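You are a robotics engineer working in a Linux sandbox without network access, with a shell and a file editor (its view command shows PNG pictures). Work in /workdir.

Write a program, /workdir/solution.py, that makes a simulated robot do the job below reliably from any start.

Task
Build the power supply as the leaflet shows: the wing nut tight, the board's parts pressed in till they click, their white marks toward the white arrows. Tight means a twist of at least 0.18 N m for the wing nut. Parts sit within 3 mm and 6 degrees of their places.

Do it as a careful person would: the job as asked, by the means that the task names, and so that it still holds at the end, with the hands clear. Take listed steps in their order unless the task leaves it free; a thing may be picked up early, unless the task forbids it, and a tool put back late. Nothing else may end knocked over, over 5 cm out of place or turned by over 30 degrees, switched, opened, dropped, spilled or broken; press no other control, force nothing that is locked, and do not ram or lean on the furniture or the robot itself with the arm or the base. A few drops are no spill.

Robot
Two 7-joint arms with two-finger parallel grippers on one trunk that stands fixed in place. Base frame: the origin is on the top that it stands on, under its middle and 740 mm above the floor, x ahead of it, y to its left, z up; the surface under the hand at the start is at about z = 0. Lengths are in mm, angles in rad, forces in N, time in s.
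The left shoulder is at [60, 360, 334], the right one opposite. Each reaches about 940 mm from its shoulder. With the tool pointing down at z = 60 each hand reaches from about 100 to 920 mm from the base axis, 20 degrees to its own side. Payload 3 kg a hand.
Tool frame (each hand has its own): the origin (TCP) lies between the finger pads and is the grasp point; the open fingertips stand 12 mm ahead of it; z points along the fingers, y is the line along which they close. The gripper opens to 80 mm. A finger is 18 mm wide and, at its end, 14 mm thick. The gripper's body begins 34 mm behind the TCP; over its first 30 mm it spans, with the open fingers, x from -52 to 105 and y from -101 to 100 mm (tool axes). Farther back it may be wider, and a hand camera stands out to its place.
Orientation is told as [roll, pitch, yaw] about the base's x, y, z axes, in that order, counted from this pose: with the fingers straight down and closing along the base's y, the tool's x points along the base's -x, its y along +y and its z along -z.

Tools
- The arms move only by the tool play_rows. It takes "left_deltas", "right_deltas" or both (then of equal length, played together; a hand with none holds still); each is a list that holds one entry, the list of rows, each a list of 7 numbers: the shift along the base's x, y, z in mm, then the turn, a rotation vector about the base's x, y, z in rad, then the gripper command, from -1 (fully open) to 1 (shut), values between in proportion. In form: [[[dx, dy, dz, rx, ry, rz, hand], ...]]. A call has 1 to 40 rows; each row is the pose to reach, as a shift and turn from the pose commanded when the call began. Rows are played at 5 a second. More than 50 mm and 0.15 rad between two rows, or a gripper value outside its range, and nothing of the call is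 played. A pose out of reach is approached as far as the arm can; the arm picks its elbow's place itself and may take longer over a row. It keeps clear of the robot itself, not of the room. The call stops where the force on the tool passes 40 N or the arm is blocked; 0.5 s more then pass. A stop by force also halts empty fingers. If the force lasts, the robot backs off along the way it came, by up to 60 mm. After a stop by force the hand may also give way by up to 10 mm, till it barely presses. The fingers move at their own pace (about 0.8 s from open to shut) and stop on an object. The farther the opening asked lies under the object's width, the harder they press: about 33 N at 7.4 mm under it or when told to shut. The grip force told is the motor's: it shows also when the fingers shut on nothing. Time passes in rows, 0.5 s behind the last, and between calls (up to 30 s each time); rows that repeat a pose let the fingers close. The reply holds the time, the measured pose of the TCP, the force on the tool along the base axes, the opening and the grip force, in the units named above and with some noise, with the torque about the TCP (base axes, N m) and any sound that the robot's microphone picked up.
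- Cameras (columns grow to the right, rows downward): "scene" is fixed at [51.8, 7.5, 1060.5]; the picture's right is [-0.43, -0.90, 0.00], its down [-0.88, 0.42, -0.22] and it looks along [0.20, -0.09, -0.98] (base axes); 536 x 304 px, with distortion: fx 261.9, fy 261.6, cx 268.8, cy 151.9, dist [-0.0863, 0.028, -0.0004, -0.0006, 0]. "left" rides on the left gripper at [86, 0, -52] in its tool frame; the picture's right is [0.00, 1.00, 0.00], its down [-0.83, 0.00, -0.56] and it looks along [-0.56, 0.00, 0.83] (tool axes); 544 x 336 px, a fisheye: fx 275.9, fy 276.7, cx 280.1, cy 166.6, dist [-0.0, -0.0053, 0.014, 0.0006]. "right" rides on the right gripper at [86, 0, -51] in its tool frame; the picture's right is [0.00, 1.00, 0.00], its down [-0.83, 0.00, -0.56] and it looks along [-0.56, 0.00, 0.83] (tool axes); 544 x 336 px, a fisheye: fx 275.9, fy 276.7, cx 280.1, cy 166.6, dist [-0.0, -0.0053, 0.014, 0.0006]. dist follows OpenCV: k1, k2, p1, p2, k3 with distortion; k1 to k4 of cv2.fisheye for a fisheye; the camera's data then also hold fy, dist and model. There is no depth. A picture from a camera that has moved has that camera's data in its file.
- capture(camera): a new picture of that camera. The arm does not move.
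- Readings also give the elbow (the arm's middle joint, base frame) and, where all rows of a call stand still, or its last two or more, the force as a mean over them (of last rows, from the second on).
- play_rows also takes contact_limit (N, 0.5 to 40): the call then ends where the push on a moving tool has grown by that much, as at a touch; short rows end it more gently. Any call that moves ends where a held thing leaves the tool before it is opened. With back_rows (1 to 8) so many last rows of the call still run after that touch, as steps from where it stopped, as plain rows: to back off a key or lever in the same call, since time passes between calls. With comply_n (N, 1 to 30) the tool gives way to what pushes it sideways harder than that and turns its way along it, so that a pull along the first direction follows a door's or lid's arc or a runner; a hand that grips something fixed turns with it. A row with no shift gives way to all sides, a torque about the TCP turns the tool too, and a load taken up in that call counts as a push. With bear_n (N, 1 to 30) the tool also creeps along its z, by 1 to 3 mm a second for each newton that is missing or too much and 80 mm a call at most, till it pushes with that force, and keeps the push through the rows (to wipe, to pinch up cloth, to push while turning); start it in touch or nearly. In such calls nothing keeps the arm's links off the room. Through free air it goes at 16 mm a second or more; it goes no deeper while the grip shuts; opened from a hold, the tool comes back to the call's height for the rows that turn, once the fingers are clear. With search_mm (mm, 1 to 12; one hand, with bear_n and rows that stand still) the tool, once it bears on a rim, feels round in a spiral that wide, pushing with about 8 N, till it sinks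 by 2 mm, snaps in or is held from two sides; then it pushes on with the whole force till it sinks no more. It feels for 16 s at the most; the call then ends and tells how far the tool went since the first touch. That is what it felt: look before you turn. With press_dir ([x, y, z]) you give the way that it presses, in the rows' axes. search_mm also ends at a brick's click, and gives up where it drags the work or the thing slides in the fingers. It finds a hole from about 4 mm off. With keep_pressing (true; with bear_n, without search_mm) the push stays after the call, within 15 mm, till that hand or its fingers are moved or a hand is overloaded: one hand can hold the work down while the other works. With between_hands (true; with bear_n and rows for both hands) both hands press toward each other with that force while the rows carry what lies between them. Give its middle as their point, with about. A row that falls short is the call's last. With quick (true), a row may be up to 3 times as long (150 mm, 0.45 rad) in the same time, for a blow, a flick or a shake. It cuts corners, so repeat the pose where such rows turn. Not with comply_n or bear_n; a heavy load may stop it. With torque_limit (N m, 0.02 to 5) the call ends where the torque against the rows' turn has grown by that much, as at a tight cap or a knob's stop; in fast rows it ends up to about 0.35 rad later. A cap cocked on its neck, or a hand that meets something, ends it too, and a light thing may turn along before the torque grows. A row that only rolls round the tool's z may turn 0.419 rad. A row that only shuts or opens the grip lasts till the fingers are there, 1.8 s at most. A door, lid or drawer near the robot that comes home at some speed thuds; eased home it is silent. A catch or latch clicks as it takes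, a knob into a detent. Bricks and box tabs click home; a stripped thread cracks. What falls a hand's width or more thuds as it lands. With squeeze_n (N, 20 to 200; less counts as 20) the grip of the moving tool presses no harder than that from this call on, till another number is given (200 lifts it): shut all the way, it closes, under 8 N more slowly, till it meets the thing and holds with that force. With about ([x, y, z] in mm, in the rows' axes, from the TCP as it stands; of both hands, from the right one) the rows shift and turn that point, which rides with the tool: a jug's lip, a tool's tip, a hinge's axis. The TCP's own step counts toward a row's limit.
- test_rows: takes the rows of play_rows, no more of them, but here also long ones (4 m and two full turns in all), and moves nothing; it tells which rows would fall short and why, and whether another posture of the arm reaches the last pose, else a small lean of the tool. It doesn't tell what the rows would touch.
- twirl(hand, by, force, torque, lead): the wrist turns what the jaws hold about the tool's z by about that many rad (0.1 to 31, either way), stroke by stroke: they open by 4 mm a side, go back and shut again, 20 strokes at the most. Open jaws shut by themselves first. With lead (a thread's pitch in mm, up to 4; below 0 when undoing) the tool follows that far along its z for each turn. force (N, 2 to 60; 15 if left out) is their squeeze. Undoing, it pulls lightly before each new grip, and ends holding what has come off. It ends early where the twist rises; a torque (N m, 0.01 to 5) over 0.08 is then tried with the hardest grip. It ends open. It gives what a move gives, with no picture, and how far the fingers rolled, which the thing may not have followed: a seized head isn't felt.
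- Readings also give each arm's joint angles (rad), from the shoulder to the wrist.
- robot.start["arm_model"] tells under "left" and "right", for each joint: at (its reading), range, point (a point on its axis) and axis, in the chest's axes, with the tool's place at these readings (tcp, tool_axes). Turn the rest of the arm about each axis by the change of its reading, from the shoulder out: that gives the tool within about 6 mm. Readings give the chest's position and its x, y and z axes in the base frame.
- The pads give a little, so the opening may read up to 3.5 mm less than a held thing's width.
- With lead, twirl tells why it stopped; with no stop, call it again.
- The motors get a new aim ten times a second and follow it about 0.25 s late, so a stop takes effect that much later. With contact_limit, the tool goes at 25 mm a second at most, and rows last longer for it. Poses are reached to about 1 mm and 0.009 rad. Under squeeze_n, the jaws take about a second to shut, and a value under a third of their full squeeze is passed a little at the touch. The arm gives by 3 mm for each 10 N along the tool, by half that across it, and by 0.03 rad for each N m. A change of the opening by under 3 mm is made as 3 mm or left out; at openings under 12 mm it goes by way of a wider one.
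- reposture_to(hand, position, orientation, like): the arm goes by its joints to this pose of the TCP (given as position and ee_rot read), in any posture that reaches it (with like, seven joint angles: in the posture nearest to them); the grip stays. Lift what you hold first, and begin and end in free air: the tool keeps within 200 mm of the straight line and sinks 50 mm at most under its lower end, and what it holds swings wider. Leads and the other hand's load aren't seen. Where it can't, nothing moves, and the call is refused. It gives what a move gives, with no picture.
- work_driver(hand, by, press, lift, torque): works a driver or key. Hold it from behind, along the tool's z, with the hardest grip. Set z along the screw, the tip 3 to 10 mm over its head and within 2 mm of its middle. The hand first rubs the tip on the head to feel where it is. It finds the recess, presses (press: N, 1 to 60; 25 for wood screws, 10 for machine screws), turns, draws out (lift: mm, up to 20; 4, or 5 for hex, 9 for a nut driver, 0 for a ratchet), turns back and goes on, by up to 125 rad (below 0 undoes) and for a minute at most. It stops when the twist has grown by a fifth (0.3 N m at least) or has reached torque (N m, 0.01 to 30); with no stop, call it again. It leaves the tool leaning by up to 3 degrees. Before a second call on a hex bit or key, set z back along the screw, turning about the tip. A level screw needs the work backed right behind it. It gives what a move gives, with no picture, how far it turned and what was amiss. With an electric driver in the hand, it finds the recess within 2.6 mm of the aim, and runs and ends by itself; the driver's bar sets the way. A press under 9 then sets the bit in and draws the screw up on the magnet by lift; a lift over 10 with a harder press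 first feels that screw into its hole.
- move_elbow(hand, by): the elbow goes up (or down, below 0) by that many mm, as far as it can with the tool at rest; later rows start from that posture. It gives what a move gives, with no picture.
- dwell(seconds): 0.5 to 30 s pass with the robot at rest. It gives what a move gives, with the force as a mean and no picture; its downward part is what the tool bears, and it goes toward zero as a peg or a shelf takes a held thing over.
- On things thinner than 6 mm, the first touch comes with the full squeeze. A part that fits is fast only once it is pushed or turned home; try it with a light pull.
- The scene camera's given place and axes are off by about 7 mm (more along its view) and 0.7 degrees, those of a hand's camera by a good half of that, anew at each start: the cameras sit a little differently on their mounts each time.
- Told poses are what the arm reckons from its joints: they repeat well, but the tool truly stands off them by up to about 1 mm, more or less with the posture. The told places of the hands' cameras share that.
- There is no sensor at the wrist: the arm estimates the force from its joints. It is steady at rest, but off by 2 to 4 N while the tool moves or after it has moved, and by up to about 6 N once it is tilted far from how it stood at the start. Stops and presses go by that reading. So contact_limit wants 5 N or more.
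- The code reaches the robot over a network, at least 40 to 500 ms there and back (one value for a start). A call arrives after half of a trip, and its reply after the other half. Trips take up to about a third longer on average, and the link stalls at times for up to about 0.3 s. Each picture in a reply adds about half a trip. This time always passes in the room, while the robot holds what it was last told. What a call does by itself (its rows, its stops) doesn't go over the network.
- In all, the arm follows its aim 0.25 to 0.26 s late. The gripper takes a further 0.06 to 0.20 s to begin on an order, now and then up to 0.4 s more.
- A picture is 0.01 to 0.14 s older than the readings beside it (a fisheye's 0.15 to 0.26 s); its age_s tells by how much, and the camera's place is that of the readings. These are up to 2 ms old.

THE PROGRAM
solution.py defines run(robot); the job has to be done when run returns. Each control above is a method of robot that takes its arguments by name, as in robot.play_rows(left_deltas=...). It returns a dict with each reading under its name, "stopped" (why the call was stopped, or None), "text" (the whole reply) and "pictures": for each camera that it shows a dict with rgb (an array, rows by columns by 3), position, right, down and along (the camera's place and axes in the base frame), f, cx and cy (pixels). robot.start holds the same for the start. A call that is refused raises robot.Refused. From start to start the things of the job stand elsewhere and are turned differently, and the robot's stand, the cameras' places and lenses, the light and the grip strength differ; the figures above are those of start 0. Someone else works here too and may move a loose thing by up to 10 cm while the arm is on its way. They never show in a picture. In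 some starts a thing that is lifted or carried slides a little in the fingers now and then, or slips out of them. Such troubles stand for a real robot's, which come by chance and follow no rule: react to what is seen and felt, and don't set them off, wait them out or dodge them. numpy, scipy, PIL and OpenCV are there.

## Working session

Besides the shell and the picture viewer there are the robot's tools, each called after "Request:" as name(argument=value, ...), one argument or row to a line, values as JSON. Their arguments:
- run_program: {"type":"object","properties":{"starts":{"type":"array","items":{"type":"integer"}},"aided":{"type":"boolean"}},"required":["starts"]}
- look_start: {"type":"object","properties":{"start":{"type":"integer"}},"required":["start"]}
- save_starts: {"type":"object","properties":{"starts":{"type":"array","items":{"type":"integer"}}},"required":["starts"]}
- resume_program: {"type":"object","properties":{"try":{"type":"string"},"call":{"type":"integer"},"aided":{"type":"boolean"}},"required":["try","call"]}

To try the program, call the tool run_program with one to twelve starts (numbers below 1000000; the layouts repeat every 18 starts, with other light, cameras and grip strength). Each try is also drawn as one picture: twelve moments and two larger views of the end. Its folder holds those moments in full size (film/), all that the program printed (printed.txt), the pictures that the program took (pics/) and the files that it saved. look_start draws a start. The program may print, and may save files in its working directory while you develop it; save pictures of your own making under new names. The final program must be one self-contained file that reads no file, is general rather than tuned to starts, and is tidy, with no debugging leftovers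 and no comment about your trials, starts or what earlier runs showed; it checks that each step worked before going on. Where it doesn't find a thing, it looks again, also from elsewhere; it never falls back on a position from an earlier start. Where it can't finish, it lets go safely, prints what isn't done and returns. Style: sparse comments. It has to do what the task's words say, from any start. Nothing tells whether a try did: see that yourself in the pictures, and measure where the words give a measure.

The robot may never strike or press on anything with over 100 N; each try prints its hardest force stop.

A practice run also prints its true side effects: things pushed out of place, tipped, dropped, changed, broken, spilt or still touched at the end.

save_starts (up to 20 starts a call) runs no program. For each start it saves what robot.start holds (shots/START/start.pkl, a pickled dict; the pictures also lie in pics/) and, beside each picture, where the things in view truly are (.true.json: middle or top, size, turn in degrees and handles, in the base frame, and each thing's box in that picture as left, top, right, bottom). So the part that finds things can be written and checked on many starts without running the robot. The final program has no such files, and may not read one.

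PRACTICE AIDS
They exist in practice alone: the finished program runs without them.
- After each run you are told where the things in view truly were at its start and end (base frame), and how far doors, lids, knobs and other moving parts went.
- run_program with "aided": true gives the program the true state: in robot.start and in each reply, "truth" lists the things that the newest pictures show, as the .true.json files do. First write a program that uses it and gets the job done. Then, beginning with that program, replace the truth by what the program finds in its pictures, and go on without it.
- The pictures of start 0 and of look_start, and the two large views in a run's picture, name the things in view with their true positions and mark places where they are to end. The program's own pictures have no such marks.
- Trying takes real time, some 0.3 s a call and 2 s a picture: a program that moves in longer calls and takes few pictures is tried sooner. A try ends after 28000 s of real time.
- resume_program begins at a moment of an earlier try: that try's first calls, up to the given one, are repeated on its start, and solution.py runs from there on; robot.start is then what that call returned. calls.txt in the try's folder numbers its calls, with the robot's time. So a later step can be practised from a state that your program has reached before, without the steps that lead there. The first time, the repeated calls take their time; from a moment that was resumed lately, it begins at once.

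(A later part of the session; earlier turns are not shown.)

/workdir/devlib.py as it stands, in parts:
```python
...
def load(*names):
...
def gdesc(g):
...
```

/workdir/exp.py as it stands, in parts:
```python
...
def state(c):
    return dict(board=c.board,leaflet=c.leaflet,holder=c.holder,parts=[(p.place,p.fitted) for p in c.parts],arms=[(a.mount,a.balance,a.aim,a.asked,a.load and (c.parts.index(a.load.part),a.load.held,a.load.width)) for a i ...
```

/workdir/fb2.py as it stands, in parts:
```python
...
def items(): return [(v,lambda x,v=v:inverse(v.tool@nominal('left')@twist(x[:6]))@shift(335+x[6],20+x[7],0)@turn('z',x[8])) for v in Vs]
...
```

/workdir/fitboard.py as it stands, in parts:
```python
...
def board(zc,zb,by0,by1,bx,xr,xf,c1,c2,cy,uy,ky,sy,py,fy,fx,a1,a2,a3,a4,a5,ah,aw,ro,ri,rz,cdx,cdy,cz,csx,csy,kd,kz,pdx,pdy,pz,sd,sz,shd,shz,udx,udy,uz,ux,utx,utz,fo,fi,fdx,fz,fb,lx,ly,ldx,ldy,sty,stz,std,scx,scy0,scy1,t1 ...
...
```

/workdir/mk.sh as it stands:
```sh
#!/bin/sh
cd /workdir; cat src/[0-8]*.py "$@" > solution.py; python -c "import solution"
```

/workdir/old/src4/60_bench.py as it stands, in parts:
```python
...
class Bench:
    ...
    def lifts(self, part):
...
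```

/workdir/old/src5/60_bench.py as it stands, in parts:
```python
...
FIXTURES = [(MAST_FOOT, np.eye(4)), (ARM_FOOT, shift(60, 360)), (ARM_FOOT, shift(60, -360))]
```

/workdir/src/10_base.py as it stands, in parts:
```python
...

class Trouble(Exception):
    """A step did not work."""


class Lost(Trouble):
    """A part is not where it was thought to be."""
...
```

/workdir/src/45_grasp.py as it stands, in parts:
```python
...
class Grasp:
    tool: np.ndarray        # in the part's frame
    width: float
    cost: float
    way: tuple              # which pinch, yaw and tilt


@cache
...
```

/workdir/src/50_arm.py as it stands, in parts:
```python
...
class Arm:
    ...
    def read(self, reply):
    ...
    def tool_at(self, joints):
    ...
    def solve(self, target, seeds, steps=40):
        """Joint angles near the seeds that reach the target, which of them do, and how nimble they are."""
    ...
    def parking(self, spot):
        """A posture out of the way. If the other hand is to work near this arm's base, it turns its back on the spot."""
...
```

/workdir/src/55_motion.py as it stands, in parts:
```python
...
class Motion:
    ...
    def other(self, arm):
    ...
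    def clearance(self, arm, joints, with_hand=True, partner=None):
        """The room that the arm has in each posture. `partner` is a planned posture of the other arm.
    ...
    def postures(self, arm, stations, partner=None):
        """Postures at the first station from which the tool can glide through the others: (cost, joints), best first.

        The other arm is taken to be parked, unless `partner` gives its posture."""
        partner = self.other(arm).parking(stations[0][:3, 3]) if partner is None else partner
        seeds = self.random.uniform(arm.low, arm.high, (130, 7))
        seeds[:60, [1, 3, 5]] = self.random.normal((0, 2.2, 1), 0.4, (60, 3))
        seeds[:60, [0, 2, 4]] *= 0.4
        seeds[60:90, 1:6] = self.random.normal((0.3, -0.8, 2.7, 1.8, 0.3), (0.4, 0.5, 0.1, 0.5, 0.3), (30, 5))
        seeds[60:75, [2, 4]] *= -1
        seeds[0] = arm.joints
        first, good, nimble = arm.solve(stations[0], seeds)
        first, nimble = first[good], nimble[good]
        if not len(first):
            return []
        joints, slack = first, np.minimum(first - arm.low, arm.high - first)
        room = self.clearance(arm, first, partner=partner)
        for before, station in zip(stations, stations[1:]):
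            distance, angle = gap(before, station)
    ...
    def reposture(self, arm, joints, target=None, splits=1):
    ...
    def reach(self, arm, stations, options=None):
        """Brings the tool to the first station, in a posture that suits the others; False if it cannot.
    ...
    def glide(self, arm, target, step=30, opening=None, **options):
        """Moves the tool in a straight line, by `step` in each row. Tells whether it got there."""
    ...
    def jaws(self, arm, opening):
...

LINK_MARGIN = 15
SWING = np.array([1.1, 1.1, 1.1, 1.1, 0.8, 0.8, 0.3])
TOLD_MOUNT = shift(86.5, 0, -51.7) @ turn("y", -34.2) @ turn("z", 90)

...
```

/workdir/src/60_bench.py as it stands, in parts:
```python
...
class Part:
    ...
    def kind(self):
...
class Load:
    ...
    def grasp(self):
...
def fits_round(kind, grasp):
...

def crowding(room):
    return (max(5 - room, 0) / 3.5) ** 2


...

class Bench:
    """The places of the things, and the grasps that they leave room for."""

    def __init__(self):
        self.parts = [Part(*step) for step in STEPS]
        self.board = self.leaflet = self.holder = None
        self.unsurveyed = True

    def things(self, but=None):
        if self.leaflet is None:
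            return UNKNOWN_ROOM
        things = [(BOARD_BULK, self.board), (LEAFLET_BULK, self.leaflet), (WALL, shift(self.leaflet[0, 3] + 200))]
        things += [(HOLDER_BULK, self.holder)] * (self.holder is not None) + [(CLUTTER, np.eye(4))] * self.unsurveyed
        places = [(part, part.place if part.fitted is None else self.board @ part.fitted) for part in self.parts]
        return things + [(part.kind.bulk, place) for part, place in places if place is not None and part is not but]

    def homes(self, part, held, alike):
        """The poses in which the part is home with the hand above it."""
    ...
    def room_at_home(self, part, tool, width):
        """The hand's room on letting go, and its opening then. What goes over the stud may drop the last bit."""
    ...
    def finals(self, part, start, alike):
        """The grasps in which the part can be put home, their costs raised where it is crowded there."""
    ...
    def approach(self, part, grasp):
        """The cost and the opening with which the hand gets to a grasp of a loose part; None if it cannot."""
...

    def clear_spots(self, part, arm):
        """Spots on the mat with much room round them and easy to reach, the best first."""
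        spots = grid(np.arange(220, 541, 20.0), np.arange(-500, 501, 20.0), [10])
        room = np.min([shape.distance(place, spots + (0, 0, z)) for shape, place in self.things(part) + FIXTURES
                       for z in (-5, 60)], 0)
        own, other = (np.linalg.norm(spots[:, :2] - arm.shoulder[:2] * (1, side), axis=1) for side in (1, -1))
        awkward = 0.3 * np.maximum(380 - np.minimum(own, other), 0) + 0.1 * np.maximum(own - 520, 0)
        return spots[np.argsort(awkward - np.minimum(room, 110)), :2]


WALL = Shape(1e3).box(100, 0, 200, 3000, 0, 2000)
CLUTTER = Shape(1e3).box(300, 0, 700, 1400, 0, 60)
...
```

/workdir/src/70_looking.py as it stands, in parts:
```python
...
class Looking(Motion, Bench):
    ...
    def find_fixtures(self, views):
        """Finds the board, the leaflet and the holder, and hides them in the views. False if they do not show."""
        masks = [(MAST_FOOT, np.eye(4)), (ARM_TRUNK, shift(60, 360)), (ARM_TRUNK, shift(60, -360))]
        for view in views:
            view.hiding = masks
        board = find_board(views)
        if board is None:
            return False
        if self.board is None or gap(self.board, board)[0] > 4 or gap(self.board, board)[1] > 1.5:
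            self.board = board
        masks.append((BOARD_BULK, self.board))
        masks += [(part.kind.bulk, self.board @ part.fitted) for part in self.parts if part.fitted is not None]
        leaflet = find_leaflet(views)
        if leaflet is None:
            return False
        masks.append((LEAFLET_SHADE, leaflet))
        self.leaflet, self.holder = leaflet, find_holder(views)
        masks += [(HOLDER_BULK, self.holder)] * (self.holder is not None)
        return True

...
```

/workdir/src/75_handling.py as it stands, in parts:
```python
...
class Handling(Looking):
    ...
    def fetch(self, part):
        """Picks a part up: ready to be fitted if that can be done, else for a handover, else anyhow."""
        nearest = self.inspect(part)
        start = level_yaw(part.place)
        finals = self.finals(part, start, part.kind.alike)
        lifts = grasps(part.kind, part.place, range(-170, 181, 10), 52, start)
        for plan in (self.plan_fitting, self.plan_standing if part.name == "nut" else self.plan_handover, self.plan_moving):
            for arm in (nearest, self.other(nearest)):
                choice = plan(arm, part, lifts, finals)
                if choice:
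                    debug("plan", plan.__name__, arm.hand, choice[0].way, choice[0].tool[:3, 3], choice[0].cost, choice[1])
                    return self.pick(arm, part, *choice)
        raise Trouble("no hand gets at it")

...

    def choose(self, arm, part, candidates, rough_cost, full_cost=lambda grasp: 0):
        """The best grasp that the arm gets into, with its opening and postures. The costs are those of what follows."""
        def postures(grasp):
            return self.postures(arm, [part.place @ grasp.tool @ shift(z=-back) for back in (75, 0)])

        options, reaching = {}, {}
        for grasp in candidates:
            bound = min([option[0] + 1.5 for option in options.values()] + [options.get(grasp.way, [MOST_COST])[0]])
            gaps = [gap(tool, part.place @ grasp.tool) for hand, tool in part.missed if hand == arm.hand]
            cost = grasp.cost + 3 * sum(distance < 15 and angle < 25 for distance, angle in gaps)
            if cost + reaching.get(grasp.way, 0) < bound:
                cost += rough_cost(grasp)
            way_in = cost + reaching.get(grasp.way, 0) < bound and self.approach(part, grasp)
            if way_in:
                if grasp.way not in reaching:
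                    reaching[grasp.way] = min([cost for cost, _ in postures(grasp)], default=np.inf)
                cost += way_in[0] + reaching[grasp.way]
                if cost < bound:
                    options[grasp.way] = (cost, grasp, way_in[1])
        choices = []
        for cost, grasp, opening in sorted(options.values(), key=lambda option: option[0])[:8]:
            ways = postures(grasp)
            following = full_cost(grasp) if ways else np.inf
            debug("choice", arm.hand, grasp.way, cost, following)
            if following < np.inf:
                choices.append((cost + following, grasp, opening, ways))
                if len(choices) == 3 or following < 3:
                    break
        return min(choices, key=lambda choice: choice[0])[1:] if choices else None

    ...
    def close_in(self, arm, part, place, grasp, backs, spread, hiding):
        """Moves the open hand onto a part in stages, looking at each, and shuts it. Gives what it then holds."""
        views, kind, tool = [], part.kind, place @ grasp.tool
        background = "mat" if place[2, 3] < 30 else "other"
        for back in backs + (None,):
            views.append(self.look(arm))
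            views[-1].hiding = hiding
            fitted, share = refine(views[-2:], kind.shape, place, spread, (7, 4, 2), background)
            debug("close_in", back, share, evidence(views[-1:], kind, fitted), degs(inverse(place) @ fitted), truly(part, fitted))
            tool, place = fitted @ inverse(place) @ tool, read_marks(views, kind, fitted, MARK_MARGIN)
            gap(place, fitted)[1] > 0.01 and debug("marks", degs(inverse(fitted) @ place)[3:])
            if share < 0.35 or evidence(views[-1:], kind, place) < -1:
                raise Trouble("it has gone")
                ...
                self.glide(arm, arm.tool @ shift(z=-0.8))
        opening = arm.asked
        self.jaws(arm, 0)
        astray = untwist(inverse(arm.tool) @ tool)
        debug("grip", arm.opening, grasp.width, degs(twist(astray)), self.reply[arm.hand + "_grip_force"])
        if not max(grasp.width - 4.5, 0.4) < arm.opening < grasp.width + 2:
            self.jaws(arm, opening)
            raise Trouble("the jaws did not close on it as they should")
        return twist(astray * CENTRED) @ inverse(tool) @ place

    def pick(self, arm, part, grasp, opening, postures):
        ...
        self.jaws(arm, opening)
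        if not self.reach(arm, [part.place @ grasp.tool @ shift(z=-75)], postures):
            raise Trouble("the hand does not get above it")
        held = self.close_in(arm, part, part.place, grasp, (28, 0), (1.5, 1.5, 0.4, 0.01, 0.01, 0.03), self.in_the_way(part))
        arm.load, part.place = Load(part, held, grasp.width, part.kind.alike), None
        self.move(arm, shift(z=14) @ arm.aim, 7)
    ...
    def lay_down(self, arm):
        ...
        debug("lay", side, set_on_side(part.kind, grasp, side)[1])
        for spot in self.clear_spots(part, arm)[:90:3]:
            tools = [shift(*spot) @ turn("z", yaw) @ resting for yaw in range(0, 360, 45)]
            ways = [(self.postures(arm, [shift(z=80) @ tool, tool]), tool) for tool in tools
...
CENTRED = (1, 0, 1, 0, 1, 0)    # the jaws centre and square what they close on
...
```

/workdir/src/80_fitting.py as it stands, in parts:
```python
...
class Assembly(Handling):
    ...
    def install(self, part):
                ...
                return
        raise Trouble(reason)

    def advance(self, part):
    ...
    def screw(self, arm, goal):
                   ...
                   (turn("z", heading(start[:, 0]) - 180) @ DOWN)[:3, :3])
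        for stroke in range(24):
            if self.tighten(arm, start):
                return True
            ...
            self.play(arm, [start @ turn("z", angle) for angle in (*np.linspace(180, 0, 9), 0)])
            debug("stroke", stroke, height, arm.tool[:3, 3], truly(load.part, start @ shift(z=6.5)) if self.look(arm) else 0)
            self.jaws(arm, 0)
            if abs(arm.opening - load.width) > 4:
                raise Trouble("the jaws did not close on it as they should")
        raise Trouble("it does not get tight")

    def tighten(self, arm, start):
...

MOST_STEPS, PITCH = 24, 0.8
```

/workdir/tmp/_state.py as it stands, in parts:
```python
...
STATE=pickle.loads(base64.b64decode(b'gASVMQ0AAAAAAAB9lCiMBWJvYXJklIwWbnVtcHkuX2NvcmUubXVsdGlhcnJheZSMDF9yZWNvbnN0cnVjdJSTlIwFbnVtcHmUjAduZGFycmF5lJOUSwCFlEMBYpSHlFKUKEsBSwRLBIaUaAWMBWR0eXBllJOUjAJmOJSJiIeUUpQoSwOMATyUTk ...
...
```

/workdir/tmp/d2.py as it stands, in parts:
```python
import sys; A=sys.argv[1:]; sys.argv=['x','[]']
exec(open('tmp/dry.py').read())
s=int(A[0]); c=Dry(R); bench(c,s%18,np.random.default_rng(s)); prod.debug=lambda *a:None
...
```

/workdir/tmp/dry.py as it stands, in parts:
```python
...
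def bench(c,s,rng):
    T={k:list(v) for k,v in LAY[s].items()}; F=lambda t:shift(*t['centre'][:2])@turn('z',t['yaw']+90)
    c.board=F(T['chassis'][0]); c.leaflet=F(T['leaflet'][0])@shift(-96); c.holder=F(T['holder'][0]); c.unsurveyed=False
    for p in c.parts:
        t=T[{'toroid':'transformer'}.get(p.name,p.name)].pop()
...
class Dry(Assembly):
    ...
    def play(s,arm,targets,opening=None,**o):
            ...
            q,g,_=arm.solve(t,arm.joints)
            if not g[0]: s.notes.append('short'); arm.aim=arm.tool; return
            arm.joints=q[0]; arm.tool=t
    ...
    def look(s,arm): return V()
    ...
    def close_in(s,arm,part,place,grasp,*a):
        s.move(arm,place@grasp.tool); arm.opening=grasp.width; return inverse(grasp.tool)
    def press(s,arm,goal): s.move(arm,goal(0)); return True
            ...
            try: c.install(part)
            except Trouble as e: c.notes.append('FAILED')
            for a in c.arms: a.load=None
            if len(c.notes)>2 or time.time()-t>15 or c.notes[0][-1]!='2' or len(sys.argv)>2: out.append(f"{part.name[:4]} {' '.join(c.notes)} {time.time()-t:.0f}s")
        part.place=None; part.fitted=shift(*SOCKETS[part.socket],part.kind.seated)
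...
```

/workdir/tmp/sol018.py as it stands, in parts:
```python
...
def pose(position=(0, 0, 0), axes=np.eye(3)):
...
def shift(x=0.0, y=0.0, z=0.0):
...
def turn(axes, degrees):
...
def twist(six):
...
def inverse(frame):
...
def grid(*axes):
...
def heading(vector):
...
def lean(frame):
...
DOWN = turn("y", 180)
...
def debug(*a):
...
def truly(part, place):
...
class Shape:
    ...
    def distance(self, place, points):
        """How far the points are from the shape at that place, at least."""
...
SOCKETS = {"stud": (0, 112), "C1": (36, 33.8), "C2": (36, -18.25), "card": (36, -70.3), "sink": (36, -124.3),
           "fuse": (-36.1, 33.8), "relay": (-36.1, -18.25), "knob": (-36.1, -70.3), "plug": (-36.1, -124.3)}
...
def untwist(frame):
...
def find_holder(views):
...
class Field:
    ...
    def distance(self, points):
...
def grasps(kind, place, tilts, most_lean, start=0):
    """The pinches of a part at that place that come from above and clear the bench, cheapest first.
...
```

```bash
cd /workdir && python - <<'E'
import pickle,numpy as np
L=pickle.load(open('tmp/layouts.pkl','rb'))
for s in range(18):
    T=L[s]
    print(s,' '.join(f"{k[:4]}{tuple(int(x) for x in t['centre'][:2])}" for k,v in T.items() for t in v), 'ly',round(T['leaflet'][0]['yaw']))
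E
```

```text
0 seat(231, 24) tran(536, 197) disc(346, 183) nut(184, 117) capa(512, -295) capa(538, -52) card(417, -403) sink(320, -553) fuse(486, -549) rela(264, -340) knob(462, -286) plug(552, -516) leaf(671, -143) hold(420, -431) chas(385, -80) ly -88
1 seat(465, 452) tran(196, 138) disc(427, 262) nut(607, 292) capa(607, -318) capa(516, -355) card(400, -265) sink(372, -451) fuse(255, -150) rela(266, -375) knob(530, -259) plug(530, -163) hold(399, -293) leaf(662, 2) chas(385, 20) ly -89
2 seat(381, 259) tran(290, 140) disc(497, 302) nut(133, -35) capa(419, 48) capa(104, -224) card(261, -345) sink(132, -149) fuse(159, -464) rela(325, -534) knob(502, -393) plug(386, -259) leaf(571, 5) hold(264, -373) chas(285, -80) boar(295, 965) ly -89
3 seat(196, 264) tran(353, 283) disc(564, 366) nut(308, 378) capa(546, -396) capa(175, -266) card(317, -275) sink(447, -44) fuse(431, -164) rela(441, -286) knob(533, -322) plug(235, -24) leaf(590, -12) hold(323, -303) chas(335, 20) ly -92
4 seat(400, 422) tran(259, 367) disc(375, 259) nut(218, -11) capa(526, -177) capa(520, 8) card(346, -266) sink(592, -216) fuse(540, -403) rela(504, -132) knob(502, -314) plug(259, -197) leaf(672, 55) hold(352, -293) chas(385, 20) ly -90
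5 seat(207, 229) tran(634, 255) disc(421, 231) nut(348, 172) capa(235, -334) capa(545, -388) card(357, -316) sink(467, -228) fuse(294, -508) rela(536, -451) knob(293, -378) plug(264, -240) leaf(662, -74) hold(360, -344) chas(385, -30) ly -89
6 seat(324, 280) tran(468, 117) disc(281, 155) nut(505, 262) capa(475, -100) capa(436, -535) card(291, -369) sink(188, -112) fuse(350, -468) rela(357, -592) knob(488, -379) plug(254, -530) leaf(617, -63) hold(294, -397) chas(335, -80) ly -89
7 seat(318, 323) tran(511, 280) disc(520, 19) nut(406, 229) capa(520, -375) capa(211, 0) card(422, -278) sink(535, -186) fuse(292, -335) rela(464, -274) knob(621, -328) plug(291, -387) leaf(674, 0) chas(385, 20) hold(423, -306) ly -90
8 seat(105, 240) tran(356, 389) disc(523, 229) nut(546, 353) capa(73, -196) capa(173, -281) card(257, -267) sink(367, -266) fuse(306, -314) rela(269, -424) knob(529, -375) plug(174, -142) leaf(559, -47) hold(260, -295) chas(285, 20) ly -84
9 seat(497, 267) tran(165, -53) disc(407, 179) capa(200, -370) capa(526, -211) card(372, -384) sink(209, -532) fuse(452, -378) rela(516, -404) knob(182, -261) plug(344, -499) leaf(667, -59) hold(375, -412) chas(385, -80) nut(236, 272) ly -87
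10 seat(289, 243) tran(307, 341) disc(457, 49) nut(610, 217) capa(147, -120) capa(434, -301) card(247, -361) sink(406, -243) fuse(504, -272) rela(242, -232) knob(448, -169) plug(452, -506) leaf(617, -35) hold(264, -384) chas(335, -30) ly -90
11 seat(525, 260) tran(150, 178) disc(325, 247) nut(345, 452) capa(111, -62) capa(122, -153) card(257, -267) sink(411, -207) fuse(432, -95) rela(187, -221) knob(322, -353) plug(310, -278) leaf(562, -74) chas(285, 20) hold(260, -295) ly -90
12 seat(470, 257) tran(147, 75) disc(305, 338) nut(305, 224) capa(405, -196) capa(403, -269) card(307, -267) sink(207, -125) fuse(251, -306) rela(448, 80) knob(417, -381) plug(446, -35) leaf(617, -26) chas(335, 20) hold(310, -295) ly -92
13 seat(237, 163) tran(376, 171) disc(153, 58) nut(519, 315) capa(344, -284) capa(395, -559) card(263, -384) sink(378, -369) fuse(446, -439) rela(159, -60) knob(460, -337) plug(245, -576) leaf(527, -35) chas(285, -80) hold(268, -412) ly -88
14 seat(62, 188) tran(406, 319) disc(423, 141) nut(264, 247) capa(314, -419) capa(405, -414) card(198, -308) sink(301, -192) fuse(451, -232) rela(405, -62) knob(391, -185) plug(179, -171) leaf(579, 89) chas(285, 20) hold(207, -335) ly -90
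15 seat(295, 305) tran(413, 280) disc(303, 452) nut(429, 376) capa(544, -381) capa(184, -280) card(385, -315) sink(284, -277) fuse(514, -293) rela(263, -97) knob(559, -205) plug(349, -438) leaf(628, 118) chas(385, 20) hold(389, -343) ly -92
16 seat(285, 374) tran(467, 280) disc(492, 385) nut(384, 234) capa(433, -270) capa(442, 76) card(274, -266) sink(554, -196) fuse(464, -327) rela(463, -63) knob(420, -460) plug(321, -218) leaf(618, 96) chas(335, 20) hold(275, -294) ly -90
17 seat(548, 364) tran(190, 65) disc(407, 184) nut(502, 115) capa(531, -111) capa(580, -485) card(353, -365) sink(254, -250) fuse(437, -440) rela(441, -330) knob(189, -481) plug(541, -240) leaf(681, -72) hold(360, -392) chas(385, -80) ly -90
```

```bash
cd /workdir && cp -r src old/src6 && python - <<'E'
import re
p='src/60_bench.py'; s=open(p).read()
s=s.replace("""        self.board = self.leaflet = self.holder = None
        self.unsurveyed = True
""","""        self.board = self.leaflet = self.holder = self.wall = None
        self.unsurveyed = True
""")
s=s.replace("(WALL, shift(self.leaflet[0, 3] + 200))]","(WALL, self.wall)]")
s=s.replace("""        awkward = 0.3 * np.maximum(380 - np.minimum(own, other), 0) + 0.1 * np.maximum(own - 520, 0)
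""","""        awkward = (0.3 * np.maximum(380 - np.minimum(own, other), 0) + 0.1 * np.maximum(own - 520, 0)
                   + 0.5 * np.maximum(spots[:, 0] + 220 - self.wall[0, 3], 0))
""")
open(p,'w').write(s)
p='src/70_looking.py'; s=open(p).read()
s=s.replace("""        self.leaflet, self.holder = leaflet, find_holder(views)
""","""        if self.wall is None:
            self.wall = wall_behind(board, leaflet)
        self.leaflet, self.holder = leaflet, find_holder(views)
""")
open(p,'w').write(s)
p='src/60_bench.py'; s=open(p).read()
s=s.replace("""class Bench:
""",'''def wall_behind(board, leaflet):
    """The nearest that the wall can be: it is behind the leaflet, and the board stands well clear of it."""
    return shift(leaflet[0, 3] + np.clip(board[0, 3] + 398 - leaflet[0, 3], 200, 255))


class Bench:
''')
open(p,'w').write(s)
p='src/55_motion.py'; s=open(p).read()
s=s.replace("""        seeds = self.random.uniform(arm.low, arm.high, (130, 7))
        seeds[:60, [1, 3, 5]] = self.random.normal((0, 2.2, 1), 0.4, (60, 3))
        seeds[:60, [0, 2, 4]] *= 0.4
        seeds[60:90, 1:6] = self.random.normal((0.3, -0.8, 2.7, 1.8, 0.3), (0.4, 0.5, 0.1, 0.5, 0.3), (30, 5))
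        seeds[60:75, [2, 4]] *= -1
""","""        seeds = self.random.uniform(arm.low, arm.high, (150, 7))
        seeds[:60, [1, 3, 5]] = self.random.normal((0, 2.2, 1), 0.4, (60, 3))
        seeds[:60, [0, 2, 4]] *= 0.4
        seeds[60:120, 1:6] = self.random.normal(np.repeat(CRAMPED, 20, 0), (0.3, 0.4, 0.1, 0.3, 0.2))
        seeds[60:120:2, [2, 4]] *= -1
""")
s=s.replace("""LINK_MARGIN = 15
""","""LINK_MARGIN = 15
CRAMPED = [(0.3, -0.8, 2.7, 1.8, 0.3), (0.5, 0.3, 2.7, 2.6, -0.25), (1.4, -1.1, 2.7, 1.4, 1.8)]    # for work near the base
""")
open(p,'w').write(s)
p='tmp/dry.py'; s=open(p).read()
s=s.replace("c.unsurveyed=False\n","c.unsurveyed=False; c.wall=wall_behind(c.board,c.leaflet)\n",1)
open(p,'w').write(s)
E
cat > tmp/d3.py <<'E'
import sys; A=sys.argv[1:]; sys.argv=['x','[]']
exec(open('tmp/dry.py').read())
s=int(A[0]); c=Dry(R); bench(c,s%18,np.random.default_rng(s)); prod.debug=lambda *a:None
for a in c.arms: c.reposture(a,a.parking(np.zeros(3)))
for part in c.parts:
    if part.name=='nut': break
    part.place=None; part.fitted=shift(*SOCKETS[part.socket],part.kind.seated)
F=c.finals(part,0,part.kind.alike); g=F[0]; print(len(F),gdesc(g))
for arm in c.arms:
  load=Load(part,inverse(g.tool),g.width,part.kind.alike); arm.load=load
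  for home in c.homes(part,load.held,load.alike):
    st=[shift(z=60)@home@g.tool,home@g.tool]
    P=[c.postures(arm,st+[home@turn('z',-y)@g.tool for y in ys]) for ys in ([],[100],[100,200])]
    print(arm.hand,round(heading((home@g.tool)[:,0])),round(c.room_at_home(part,home@g.tool,g.width)[0],1),[(round(p[0][0],1),p[0][1].round(1)) if p else None for p in P])
  arm.load=None
print(c.arms[0].low,c.arms[0].high)
E
OMP_NUM_THREADS=1 python tmp/d3.py 11
```

```text
24 w12.8 yaw90 tilt0 tcp[-0.  -0.   4.1] c2.37
left 90 2.0 [None, None, None]
left 120 2.0 [None, None, None]
left 150 2.0 [None, None, None]
left 180 2.0 [None, None, None]
left -150 2.0 [None, None, None]
left -120 2.0 [None, None, None]
left -90 2.0 [None, None, None]
left -60 2.0 [None, None, None]
left -30 2.0 [None, None, None]
left 0 2.0 [None, None, None]
left 30 2.0 [None, None, None]
left 60 2.0 [None, None, None]
right 90 2.0 [(0.7, array([ 0.3,  0.5,  0.8,  2.2, -0.5,  0.6, -3.2])), (0.7, array([ 0.4,  0.5,  0.8,  2.2, -0.5,  0.6, -3.2])), (0.7, array([ 0.4,  0.5,  0.8,  2.2, -0.5,  0.6, -3.2]))]
right 120 2.0 [(1.3, array([ 2. ,  0.5, -0.8,  2.2,  0.6,  0.7,  1.8])), (1.4, array([-0.1,  1. ,  1.3,  2.2, -1.2,  1.1, -3.3])), (1.3, array([-0.1,  1.1,  1.3,  2.2, -1.2,  1.1, -3.3]))]
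right 150 2.0 [(0.5, array([ 1.2,  0.3, -0.1,  2.3,  0. ,  0.6,  1.6])), None, None]
right 180 2.0 [(0.3, array([ 0.7,  0.4,  0.4,  2.2, -0.3,  0.6,  1.3])), None, None]
right -150 2.0 [(0.3, array([ 0.7,  0.4,  0.4,  2.2, -0.3,  0.6,  0.8])), (1.2, array([ 1.6,  0.4, -0.5,  2.2,  0.3,  0.6,  0.4])), None]
right -120 2.0 [(0.3, array([ 0.7,  0.4,  0.5,  2.2, -0.3,  0.6,  0.3])), (0.3, array([ 1.1,  0.3,  0.1,  2.3, -0. ,  0.6,  0.1])), None]
right -90 2.0 [(0.3, array([ 0.6,  0.4,  0.5,  2.2, -0.3,  0.6, -0.2])), (0.3, array([ 0.7,  0.4,  0.5,  2.2, -0.3,  0.6, -0.2])), None]
right -60 2.0 [(0.3, array([ 0.6,  0.4,  0.5,  2.2, -0.3,  0.6, -0.7])), (0.3, array([ 0.6,  0.4,  0.5,  2.2, -0.3,  0.6, -0.7])), (2.1, array([ 1.4,  0.3, -0.2,  2.3,  0.1,  0.6, -1. ]))]
right -30 2.0 [(0.3, array([ 0.6,  0.4,  0.5,  2.2, -0.3,  0.6, -1.2])), (0.3, array([ 0.6,  0.4,  0.5,  2.2, -0.3,  0.6, -1.2])), (0.4, array([ 1. ,  0.3,  0.2,  2.3, -0.1,  0.6, -1.4]))]
right 0 2.0 [(0.4, array([ 0.6,  0.4,  0.6,  2.2, -0.4,  0.6, -1.7])), (0.4, array([ 0.5,  0.4,  0.6,  2.2, -0.4,  0.6, -1.7])), (0.4, array([ 0.5,  0.4,  0.6,  2.2, -0.4,  0.6, -1.7]))]
right 30 2.0 [(0.5, array([ 0.5,  0.4,  0.6,  2.2, -0.4,  0.6, -2.2])), (0.5, array([ 0.5,  0.4,  0.6,  2.2, -0.4,  0.6, -2.3])), (0.5, array([ 0.5,  0.4,  0.6,  2.2, -0.4,  0.6, -2.3]))]
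right 60 2.0 [(0.6, array([ 0.5,  0.4,  0.6,  2.2, -0.4,  0.6, -2.8])), (0.6, array([ 0.5,  0.4,  0.6,  2.2, -0.4,  0.6, -2.8])), (0.6, array([ 0.5,  0.4,  0.6,  2.2, -0.4,  0.6, -2.8]))]
[-2.86 -1.73 -2.1   0.1  -2.86 -0.58 -3.65] [2.86 1.73 2.1  2.91 2.86 3.12 2.08]
```

```bash
cd /workdir && cat >> tmp/d3.py <<'E'
arm=c.arms[0]; arm.load=load
for z in (0,30,60,100):
  for yaw in (180,90,0):
    T=shift(285,132,61+z)@turn('z',yaw-180)@DOWN
    seeds=c.random.uniform(arm.low,arm.high,(300,7)); q,g,n=arm.solve(T,seeds)
    q,n=q[g],n[g]; r=c.clearance(arm,q,partner=c.arms[1].parking(T[:3,3])); sl=np.minimum(q-arm.low,arm.high-q).min(1)
    print(z,yaw,len(q),[(q[k].round(2).tolist(),round(r[k]),round(sl[k],2),round(n[k],2)) for k in np.argsort(-sl)[:1]],r.max() if len(q) else 0)
E
OMP_NUM_THREADS=1 python tmp/d3.py 11 | tail -12
```

```text
0 180 113 [([0.27, 0.44, 0.68, 2.46, 2.43, -0.42, -1.57], -20, 0.15, 0.2)] -20.292855740622333
0 90 90 [([1.19, 0.41, -0.53, 2.44, -2.59, -0.4, 1.75], -20, 0.18, 0.21)] -20.292855740622816
0 0 107 [([0.47, 0.4, 0.43, 2.42, 2.69, -0.39, 1.29], -20, 0.17, 0.21)] -20.292855740623157
30 180 97 [([0.36, 0.33, 0.53, 2.43, 2.76, -0.45, -1.93], 10, 0.1, 0.22)] 9.840651171076285
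30 90 90 [([1.28, 0.34, -0.6, 2.44, -2.7, -0.46, 1.88], 10, 0.12, 0.22)] 9.776432209278578
30 0 74 [([1.42, 0.37, -0.77, 2.46, -2.56, -0.48, 0.16], 10, 0.09, 0.21)] 9.707144259374882
60 180 0 [] 0
60 90 0 [] 0
60 0 0 [] 0
100 180 63 [([2.7, 1.65, -1.69, 2.83, 1.48, 1.68, -0.13], -15, 0.08, 0.37)] 69.76391802545038
100 90 50 [([2.02, -1.65, -1.46, 2.83, -1.49, 1.68, 0.15], 66, 0.08, 0.37)] 69.8664567886342
100 0 53 [([2.02, -1.63, -1.45, 2.83, -1.48, 1.66, -1.43], 66, 0.08, 0.37)] 69.80689478865929
```

```bash
cd /workdir && OMP_NUM_THREADS=1 python tmp/dry.py "[8,11,14]" seat,toroid,disc,nut & cd /workdir; OMP_NUM_THREADS=1 python tmp/dry.py "[2,6,10]" fuse,knob,nut; wait
```

```text
2 nut vr2 staR lay27 vr2 fitR 6s | fuse vr1 no hand gets at it vr1 no hand gets at it vr1 no hand gets at it vr1 no hand gets at it vr1 no hand gets at it vr1 no hand gets at it FAILED 21s | knob vr2 fitR 2s
8 seat vl1 movL lay3 vl2 hanL 14s | toro vl2 hanL 18s | disc vl2 fitR 4s | nut vl2 staL lay15 vl2 staL lay0 vl2 staL lay0 FAILED 10s
6 nut vl2 staL lay15 vl2 fitL 3s | fuse vr2 fitR 2s | knob vr2 movR lay0 vr2 movR lay0 vr2 movR lay0 FAILED 36s
11 seat vl2 fitR 7s | toro vl2 fitR 3s | disc vl2 fitR 6s | nut vl2 staL lay15 vl2 staL lay0 vl2 staL lay0 FAILED 10s
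10 nut vl2 movL lay0 vl2 staL lay15 vl2 fitL 6s | fuse vr2 fitR 1s | knob vr2 fitR 2s
14 seat vl1 fitR 4s | toro vl2 fitR 7s | disc vl2 fitR 5s | nut vl2 staL lay27 vl2 staL lay0 vl2 staL lay0 FAILED 10s
```

```bash
cd /workdir && OMP_NUM_THREADS=1 python tmp/d2.py 2 fuse; echo; cat > tmp/d4.py <<'E'
import sys; A=sys.argv[1:]; sys.argv=['x','[]']
exec(open('tmp/dry.py').read())
s=int(A[0]); c=Dry(R); bench(c,s%18,np.random.default_rng(s)); prod.debug=lambda *a:None
for a in c.arms: c.reposture(a,a.parking(np.zeros(3)))
for part in c.parts:
    if part.name==A[1]: break
    part.place=None; part.fitted=shift(*SOCKETS[part.socket],part.kind.seated)
arm=c.arms[int(A[2])]; W={}
for g in grasps(part.kind,part.place,range(-170,181,10),60,0): W.setdefault(g.way,[]).append(g)
for w,G in sorted(W.items()):
    ok=[g for g in G[:12] if c.approach(part,g)]
    if not ok: continue
    out=[]
    for b in (0,30,75):
        T=part.place@ok[0].tool@shift(z=-b)
        q,g,n=arm.solve(T,c.random.uniform(arm.low,arm.high,(400,7))); q,n=q[g],n[g]
        if not len(q): out.append('-'); continue
        r=c.clearance(arm,q,b==75,partner=c.other(arm).parking(T[:3,3])); sl=np.minimum(q-arm.low,arm.high-q).min(1); k=np.argmax(np.minimum(r/100,sl-.07))
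        out.append(f'{q[k].round(1)} r{r[k]:.0f} s{sl[k]:.2f}')
    print(tuple(map(int,w)),' | '.join(out))
E
OMP_NUM_THREADS=1 python tmp/d4.py 2 fuse 1
```

```text
[[  -0.89    0.45    0.    159.  ]
 [  -0.45   -0.89    0.   -464.  ]
 [   0.      0.      1.      5.09]] [475.01   3.32] [285. -80.] [ 264. -373.] []
(0, 90, -30) 2 no room ; (0, 90, -20) 4 no room ; (0, 90, -10) 5 no room ; (0, 90, 0) 8 no room ; (0, 90, 10) 5 no room ; (0, 90, 20) 4 no room ; 
 (0, 90, 30) lean 30 c 2.7 ap 0.0 [None, None]  
 (0, 90, 40) lean 40 c 3.0 ap 0.0 [None, None]  (0, 90, 50) 2 no room ; 
 (0, 270, -30) lean 30 c 4.7 ap 0.0 [None, None]  
 (0, 270, -20) lean 20 c 2.3 ap 0.0 [None, None]  
 (0, 270, -10) lean 10 c 1.9 ap 0.0 [None, None]  
 (0, 270, 0) lean 0 c 1.0 ap 0.0 [None, None]  (0, 270, 10) 5 no room ; (0, 270, 20) 4 no room ; (0, 270, 30) 3 no room ; (0, 270, 40) 3 no room ; (0, 270, 50) 2 no room ; (1, 0, -30) 4 no room ; (1, 0, -20) 5 no room ; (1, 0, -10) 6 no room ; (1, 0, 0) 14 no room ; (1, 0, 10) 6 no room ; (1, 0, 20) 5 no room ; (1, 0, 30) 5 no room ; (1, 0, 40) 4 no room ; (1, 0, 50) 4 no room ; (1, 180, -30) 4 no room ; (1, 180, -20) 5 no room ; (1, 180, -10) 6 no room ; (1, 180, 0) 14 no room ; (1, 180, 10) 6 no room ; (1, 180, 20) 5 no room ; (1, 180, 30) 5 no room ; (1, 180, 40) 4 no room ; (1, 180, 50) 4 no room ; 
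(0, 90, 30) [-0.8  0.6 -0.2  2.6 -2.8 -0.5 -3.4] r21 s0.07 | - | -
(0, 90, 40) [ 1.   1.6 -1.1  2.8  1.5  2.  -0.8] r32 s0.08 | [ 0.9  1.6 -1.2  2.8  1.4  2.  -0.8] r42 s0.11 | [-2.3 -1.5  1.8  2.7  1.2  1.9 -0.9] r34 s0.17
(0, 270, -30) - | - | -
(0, 270, -20) [-0.8  0.5 -0.3  2.7 -2.6 -0.3 -0.5] r52 s0.21 | [-1.5  0.5  0.7  2.7  2.6 -0.4  0.8] r46 s0.15 | -
(0, 270, -10) [-1.   0.4  0.3  2.8  2.7 -0.1  0.8] r42 s0.10 | [-0.7  0.3 -0.3  2.8 -2.7 -0.2 -0.4] r34 s0.08 | [-1.8  0.2  1.   2.8  2.8 -0.4  0.7] r26 s0.07
(0, 270, 0) - | - | -
```

```bash
cd /workdir && python - <<'E'
p='src/75_handling.py'; s=open(p).read()
s=s.replace("""        def postures(grasp):
            return self.postures(arm, [part.place @ grasp.tool @ shift(z=-back) for back in (75, 0)])

""","""        def postures(grasp):
            tool = part.place @ grasp.tool
            return (self.postures(arm, [tool @ shift(z=-75), tool])
                    or [(cost + 3, joints) for cost, joints in self.postures(arm, [tool @ shift(z=-40), tool])])

""")
s=s.replace("if not self.reach(arm, [part.place @ grasp.tool @ shift(z=-75)], postures):","if not self.reach(arm, [arm.tool_at(postures[0][1])], postures):")
open(p,'w').write(s)
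p='src/60_bench.py'; s=open(p).read()
i=s.index("    def clear_spots"); j=s.index("WALL = Shape")
s=s[:i]+'''    def clear_spots(self, part, arm, fitter):
        """Spots on the mat with much room round them and easy to reach, also for the arm that is to fit the part."""
        spots = grid(np.arange(160, 561, 20.0), np.arange(-500, 501, 20.0), [10])
        room = np.min([shape.distance(place, spots + (0, 0, z)) for shape, place in self.things(part) + FIXTURES
                       for z in (-5, 60)], 0)
        awkward = 0.5 * np.maximum(spots[:, 0] + 220 - self.wall[0, 3], 0) + self.random.uniform(0, 8, len(spots))
        for each in (arm, fitter):
            away = np.linalg.norm(spots[:, :2] - each.shoulder[:2], axis=1)
            awkward += 0.4 * np.maximum(380 - away, 0) + 0.05 * np.maximum(away - 520, 0) + 0.4 * np.maximum(away - 680, 0)
        return spots[np.argsort(awkward - np.minimum(room, 110)), :2]


'''+s[j:]
open(p,'w').write(s)
p='src/75_handling.py'; s=open(p).read()
s=s.replace("""        for spot in self.clear_spots(part, arm)[:90:3]:
""","""        socket = self.board @ shift(*SOCKETS[part.socket], part.kind.seated + 5) @ DOWN
        fitter = arm if self.postures(arm, [socket @ shift(z=-part.kind.travel - 50), socket]) else self.other(arm)
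        for spot in self.clear_spots(part, arm, fitter)[:60:2]:
""")
open(p,'w').write(s)
E
OMP_NUM_THREADS=1 python tmp/dry.py "[8,11,14]" fuse,nut & OMP_NUM_THREADS=1 python tmp/dry.py "[2,6,10]" fuse,knob,nut; wait
```

```text
2 nut vr2 staR lay27 vl2 fitL short 5s | fuse vr1 movR short lay0 vl2 fitL 7s | knob vr2 fitR 3s
8 nut vl2 staL lay15 vl2 fitR 6s | fuse vr2 movR lay12 vr2 hanR 9s
6 nut vl2 staL lay15 vl2 fitL 3s | fuse vr2 fitR 2s | knob vr2 movR 13s
11 nut vl2 staL lay15 vl2 fitR 6s | fuse vr2 no hand gets at it vr2 no hand gets at it vr2 no hand gets at it vr2 no hand gets at it vr2 no hand gets at it vr2 no hand gets at it FAILED 16s
10 nut vl2 staL lay15 vl2 fitL 5s | fuse vr2 fitR 2s | knob vr2 fitR 2s
14 nut vl2 staL lay27 vl2 fitR 7s | fuse vr2 fitR 1s
```

```bash
cd /workdir && OMP_NUM_THREADS=1 python tmp/d2.py 11 fuse | cut -c1-400; python - <<'E'
import pickle
L=pickle.load(open('/workdir/tmp/layouts.pkl','rb'))
print(L[11]['fuse'],L[11]['leaflet'],L[11]['chassis'])
E
sed -i "s/s.notes.append('short')/s.notes.append('short:'+sys._getframe(2).f_code.co_name+str(sys._getframe(2).f_lineno))/" tmp/dry.py;  OMP_NUM_THREADS=1 python tmp/dry.py "[2]" fuse,nut
```

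```text
[[ -0.74  -0.67   0.   432.  ]
 [  0.67  -0.74   0.   -95.  ]
 [  0.     0.     1.     5.09]] [466. -74.] [285.  20.] [ 260. -295.] []
(0, 90, -30) 2 no room ; (0, 90, -20) 4 no room ; (0, 90, -10) 5 no room ; (0, 90, 0) 8 no room ; (0, 90, 10) 5 no room ; (0, 90, 20) 4 no room ; (0, 90, 30) 3 no room ; (0, 90, 40) 3 no room ; (0, 90, 50) 2 no room ; (0, 270, -30) 2 no room ; (0, 270, -20) 4 no room ; (0, 270, -10) 5 no room ; (0, 270, 0) 8 no room ; (0, 270, 10) 5 no room ; (0, 270, 20) 4 no room ; (0, 270, 30) 3 no room ; (0, 2
[{'name': 'cartridge fuse', 'centre': [432.0, -95.0, 5.0], 'size': [38.0, 10.0, 10.0], 'yaw': 48.0, 'tilt': 0, 'foot_top_z': [0.0, 10.0]}] [{'name': 'power supply leaflet', 'centre': [562.0, -74.0, 133.0], 'size': [420.0, 193.0, 265.0], 'yaw': -90.0, 'tilt': 0, 'foot_top_z': [0.0, 265.0], 'box': [247, 73, 342, 135]}] [{'name': 'power supply chassis', 'centre': [285.0, 20.0, 30.0], 'size': [320.0, 150.0, 59.0], 'yaw': -90.0, 'tilt': 0, 'foot_top_z': [0.0, 59.0]}]
2 nut vr2 staR lay27 vl2 fitL short:pick167 5s | fuse vr1 movR short:pick167 lay0 vl2 fitL 7s
```

Request:
look_start(
  start=11,
)

```text
time: 0.0
left_position: [560.1, 370.6, 261.0]
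left_ee_rot: [0.0, 0.002, 0.002]
left_wrist_force: [0.0, 0.0, 0.0]
left_moment: [0.0, 0.0, 0.0]
left_width: 80.1
left_grip_force: 0.0
left_joint angles: [-0.017, -0.051, -0.003, 2.325, -0.002, 0.869, -0.019]
left_elbow: [126.2, 361.0, 654.0]
right_position: [613.5, -195.9, 320.4]
right_ee_rot: [0.0, 0.0, 0.002]
right_wrist_force: [0.0, 0.0, 0.0]
right_moment: [0.0, 0.0, 0.0]
right_width: 80.1
right_grip_force: 0.0
right_joint angles: [0.209, 0.098, 0.08, 1.977, -0.009, 1.066, 0.293]
right_elbow: [169.0, -329.9, 640.0]
chest position: [0.1, 0.0, 334.0]
chest axes: [[1.0, 0.0004, 0.0], [-0.0004, 1.0, 0.0], [0.0, 0.0, 1.0]]
head pan, tilt: [0.037, 1.098]
pictures: runs/026_start11/pics/000_scene.png, runs/026_start11/pics/000_right.png, runs/026_start11/pics/000_left.png
```

View /workdir/runs/026_start11/pics/000_scene.png

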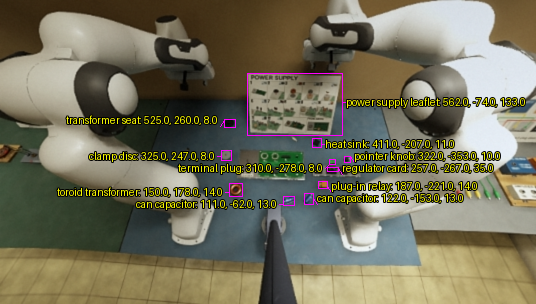

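```bash
cd /workdir && python - <<'E'
p='src/45_grasp.py'; s=open(p).read()
s=s.replace("""    way: tuple              # which pinch, yaw and tilt
""","""    way: tuple              # which pinch, yaw and tilt
    squared: object = None  # the grasp that it becomes if the jaws turn the part as they close
""")
open(p,'w').write(s)
p='src/60_bench.py'; s=open(p).read()
s=s.replace("""def crowding(room):
""",'''def skewed(part, lifts):
    """The lifts turned about the vertical, for a part that no hand gets square to."""
    found, upward = [], part.place[2, :3]
    for lift in {lift.way: lift for lift in lifts[::-1] if lift.way[2] % 20 == 10 * (lift.way[2] // 90 % 2)}.values():
        for angle in (20, -20, 35, -35):
            tool = pose(lift.tool[:3, 3], Rotation.from_rotvec(upward * np.radians(angle)).as_matrix() @ lift.tool[:3, :3])
            spans = (Grasp(tool, span, lift.cost + abs(angle) / 20, lift.way + (angle,), lift)
                     for span in np.arange(lift.width, 60, 2))
            found += [grasp for grasp in [next((grasp for grasp in spans if fits_round(part.kind, grasp)), None)] if grasp]
    return sorted(found, key=lambda grasp: grasp.cost)


def crowding(room):
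''')
s=s.replace(" if lift.way[2] % 20 == 10 * (lift.way[2] // 90 % 2)}"," if lean(part.place @ lift.tool @ DOWN) < 25}")
open(p,'w').write(s)
p='src/75_handling.py'; s=open(p).read()
s=s.replace("""        for plan in (self.plan_fitting, self.plan_standing if part.name == "nut" else self.plan_handover, self.plan_moving):
""","""        for plan in (self.plan_fitting, self.plan_standing if part.name == "nut" else self.plan_handover,
                     self.plan_moving, self.plan_turning):
""")
s=s.replace("""    def choose(self""","""    def plan_turning(self, arm, part, lifts, finals):
        return self.choose(arm, part, skewed(part, lifts), lambda lift: 0)

    def choose(self""")
s=s.replace("""        opening = arm.asked
        self.jaws(arm, 0)
        astray = untwist(inverse(arm.tool) @ tool)
""","""        opening, squared = arm.asked, grasp.squared or grasp
        self.jaws(arm, 0)
        astray = untwist(inverse(arm.tool) @ tool)
""")
s=s.replace("if not max(grasp.width - 4.5, 0.4) < arm.opening < grasp.width + 2:","if not max(squared.width - 4.5, 0.4) < arm.opening < squared.width + 2:")
s=s.replace("return twist(astray * CENTRED) @ inverse(tool) @ place","return twist(astray * CENTRED) @ inverse(squared.tool) @ grasp.tool @ inverse(tool) @ place")
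s=s.replace("Load(part, held, grasp.width, part.kind.alike), None","Load(part, held, (grasp.squared or grasp).width, part.kind.alike), None")
open(p,'w').write(s)
p='tmp/dry.py'; s=open(p).read()
s=s.replace("arm.opening=grasp.width; return inverse(grasp.tool)","grasp=grasp.squared or grasp; arm.opening=grasp.width; return inverse(grasp.tool)")
open(p,'w').write(s)
E
OMP_NUM_THREADS=1 python tmp/dry.py "[11]" fuse v &  OMP_NUM_THREADS=1 python tmp/dry.py "[9]" card v; wait
```

```text
choice right (0, 90, 0) 7.307298752242798 1.1528040216028517
plan plan_fitting right (0, 90, 0) [-0.  -0.  19.5] 0.0625 14.7
9 card vr2 fitR short:pick171 2s
choice right (0, 270, 0, -35) 2.9090251255965374 0
plan plan_turning right (0, 270, 0, -35) [0. 0. 8.] 2.75 37
11 fuse vr2 turR 4s
```

```bash
cd /workdir && python - <<'E'
p='src/60_bench.py'; s=open(p).read()
i=s.index("            spans = (Grasp"); j=s.index("    return sorted(found, key=lambda grasp: grasp.cost)\n\n\ndef crowding")
s=s[:i]+"""            for span in np.arange(lift.width, 60, 2):
                grasp = Grasp(tool, span, lift.cost + abs(angle) / 20, lift.way + (angle,), lift)
                if fits_round(part.kind, grasp):
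                    found.append(grasp)
                    break
"""+s[j:]
open(p,'w').write(s)
E
sed -i "s/if len(c.notes)>2 or time.time()-t>15 or c.notes\[0\]\[-1\]!='2' or len(sys.argv)>2/if len(c.notes)>2 or time.time()-t>25 or len(sys.argv)>2/" tmp/dry.py
(OMP_NUM_THREADS=1 timeout 570 python tmp/dry.py "range(0,18,2)" > tmp/dry0.txt 2>&1 &  OMP_NUM_THREADS=1 timeout 570 python tmp/dry.py "range(1,18,2)" > tmp/dry1.txt 2>&1; wait); cat tmp/dry0.txt tmp/dry1.txt
```

```text
0 nut vl2 staR lay15 vl2 fitL 4s | capa vr2 movR lay0 vl2 hanL 13s | capa vr2 movR lay0 vl2 hanL 13s | rela vr2 hanR short:pick171 4s
2 nut vr2 staR lay27 vl2 fitL 5s | capa vr1 hanR short:pick171 9s | fuse vr1 movR short:pick171 lay0 vl2 fitL 8s
4 nut vr2 staR lay27 vl2 fitL 5s | card vr2 fitR short:pick171 1s | rela vr2 movR lay0 vr2 hanR 10s
6 nut vl2 staL lay15 vl2 fitL 3s | sink vr2 hanR short:pick171 5s | knob vr2 movR lay0 vl2 fitL 16s
8 seat vl1 movL lay3 vl2 hanL 17s | nut vl2 staL lay15 vl2 fitR 6s | capa vr1 movL lay0 vl2 hanL 17s | capa vr1 hanR noroute the hand does not ge vr1 hanL 14s | fuse vr2 movR lay12 vr2 hanR 8s | rela vr2 hanR short:pick171 8s
10 nut vl2 staL lay15 vl2 fitL 5s
12 nut vl2 staR lay15 vr2 fitR 5s | card vr2 fitR short:pick171 2s | rela vl2 movL lay0 vl2 hanL 14s | plug vr2 movR lay0 vr2 hanR 10s
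14 nut vl2 staL lay27 vl2 fitR 6s
16 nut vl2 movL lay0 vl2 staL lay15 vl2 fitL 7s | rela vr2 movR lay0 vr2 hanR 10s | plug vr2 movR lay0 vr2 hanR 11s
1 nut vl2 staL lay27 vl2 fitL 5s | rela vr2 hanR short:pick171 10s | plug vr2 movR lay0 vr2 hanR 11s
3 nut vl2 staL lay15 vl2 fitL 4s | capa vr1 movR lay0 vr2 fitR 13s | card vr2 fitR short:pick171 2s | sink vr2 movR lay0 vr2 hanR 15s
5 nut vl2 staL lay15 vl2 fitL 4s | card vr2 fitR short:pick171 1s
7 nut vl2 movL lay0 vl2 staL lay15 vl2 fitL 7s
9 nut vl2 staR lay15 vl2 fitL 5s | capa vr2 movR lay0 vl2 hanL 13s | capa vr1 movR lay0 vl2 fitL 11s | card vr2 fitR short:pick171 1s | plug vr2 movR lay0 vl2 hanR 11s
11 nut vl2 staL lay15 vl2 fitR 6s | rela vr2 hanR short:pick171 5s | plug vr2 movR lay0 vr2 hanR 10s
13 nut vl2 staL lay15 vl2 fitL 4s
15 nut vl2 staL lay15 vl2 fitL 4s
17 nut vl2 movL lay0 vl2 staL lay15 vl2 fitL 6s | capa vr2 movR lay0 vr2 hanR 12s | card vr2 fitR short:pick171 1s | knob vr1 movR lay12 vl2 hanL 18s
```

```bash
cd /workdir && python - <<'E'
p='src/80_fitting.py'; s=open(p).read()
s=s.replace("""        for stroke in range(24):
""","""        for stroke in range(MOST_STROKES):
""")
s=s.replace("""            debug("stroke", stroke, height, arm.tool[:3, 3], truly(load.part, start @ shift(z=6.5)) if self.look(arm) else 0)
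            self.jaws(arm, 0)
            if abs(arm.opening - load.width) > 4:
                raise Trouble("the jaws did not close on it as they should")
        raise Trouble("it does not get tight")
""","""            self.jaws(arm, 0)
            debug("stroke", stroke, height, arm.opening)
            if arm.opening < load.width - 5:
                break
        held, arm.load = arm.opening > load.width - 5, None
        self.jaws(arm, 46)
        self.glide(arm, shift(z=60) @ arm.aim)
        raise Failure("it does not get tight") if held else Lost("it has fallen off the stud")
""")
s=s.replace("MOST_STEPS, PITCH = 24, 0.8","MOST_STEPS, MOST_STROKES, PITCH = 24, 34, 0.8")
s=s.replace("        raise Trouble(reason)\n","        raise Failure(reason)\n")
open(p,'w').write(s)
p='src/10_base.py'; s=open(p).read()
s=s.replace('''class Trouble(Exception):
''','''class Failure(Exception):
    """The job cannot be finished."""


class Trouble(Exception):
''')
open(p,'w').write(s)
s=open('exp.py').read()
s=s.replace("except Trouble as e:","except Failure as e:").replace("holder=c.holder,","holder=c.holder,wall=c.wall,")
open('exp.py','w').write(s)
s=open('rs.sh').read()
s=s.replace("c.unsurveyed=False","c.unsurveyed=False; c.wall=STATE['wall']")
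open('rs.sh','w').write(s)
s=open('tmp/dry.py').read()
s=s.replace("except Trouble as e:","except Failure as e:")
open('tmp/dry.py','w').write(s)
E
./mk.sh exp.py
```

```text
(no output)
```

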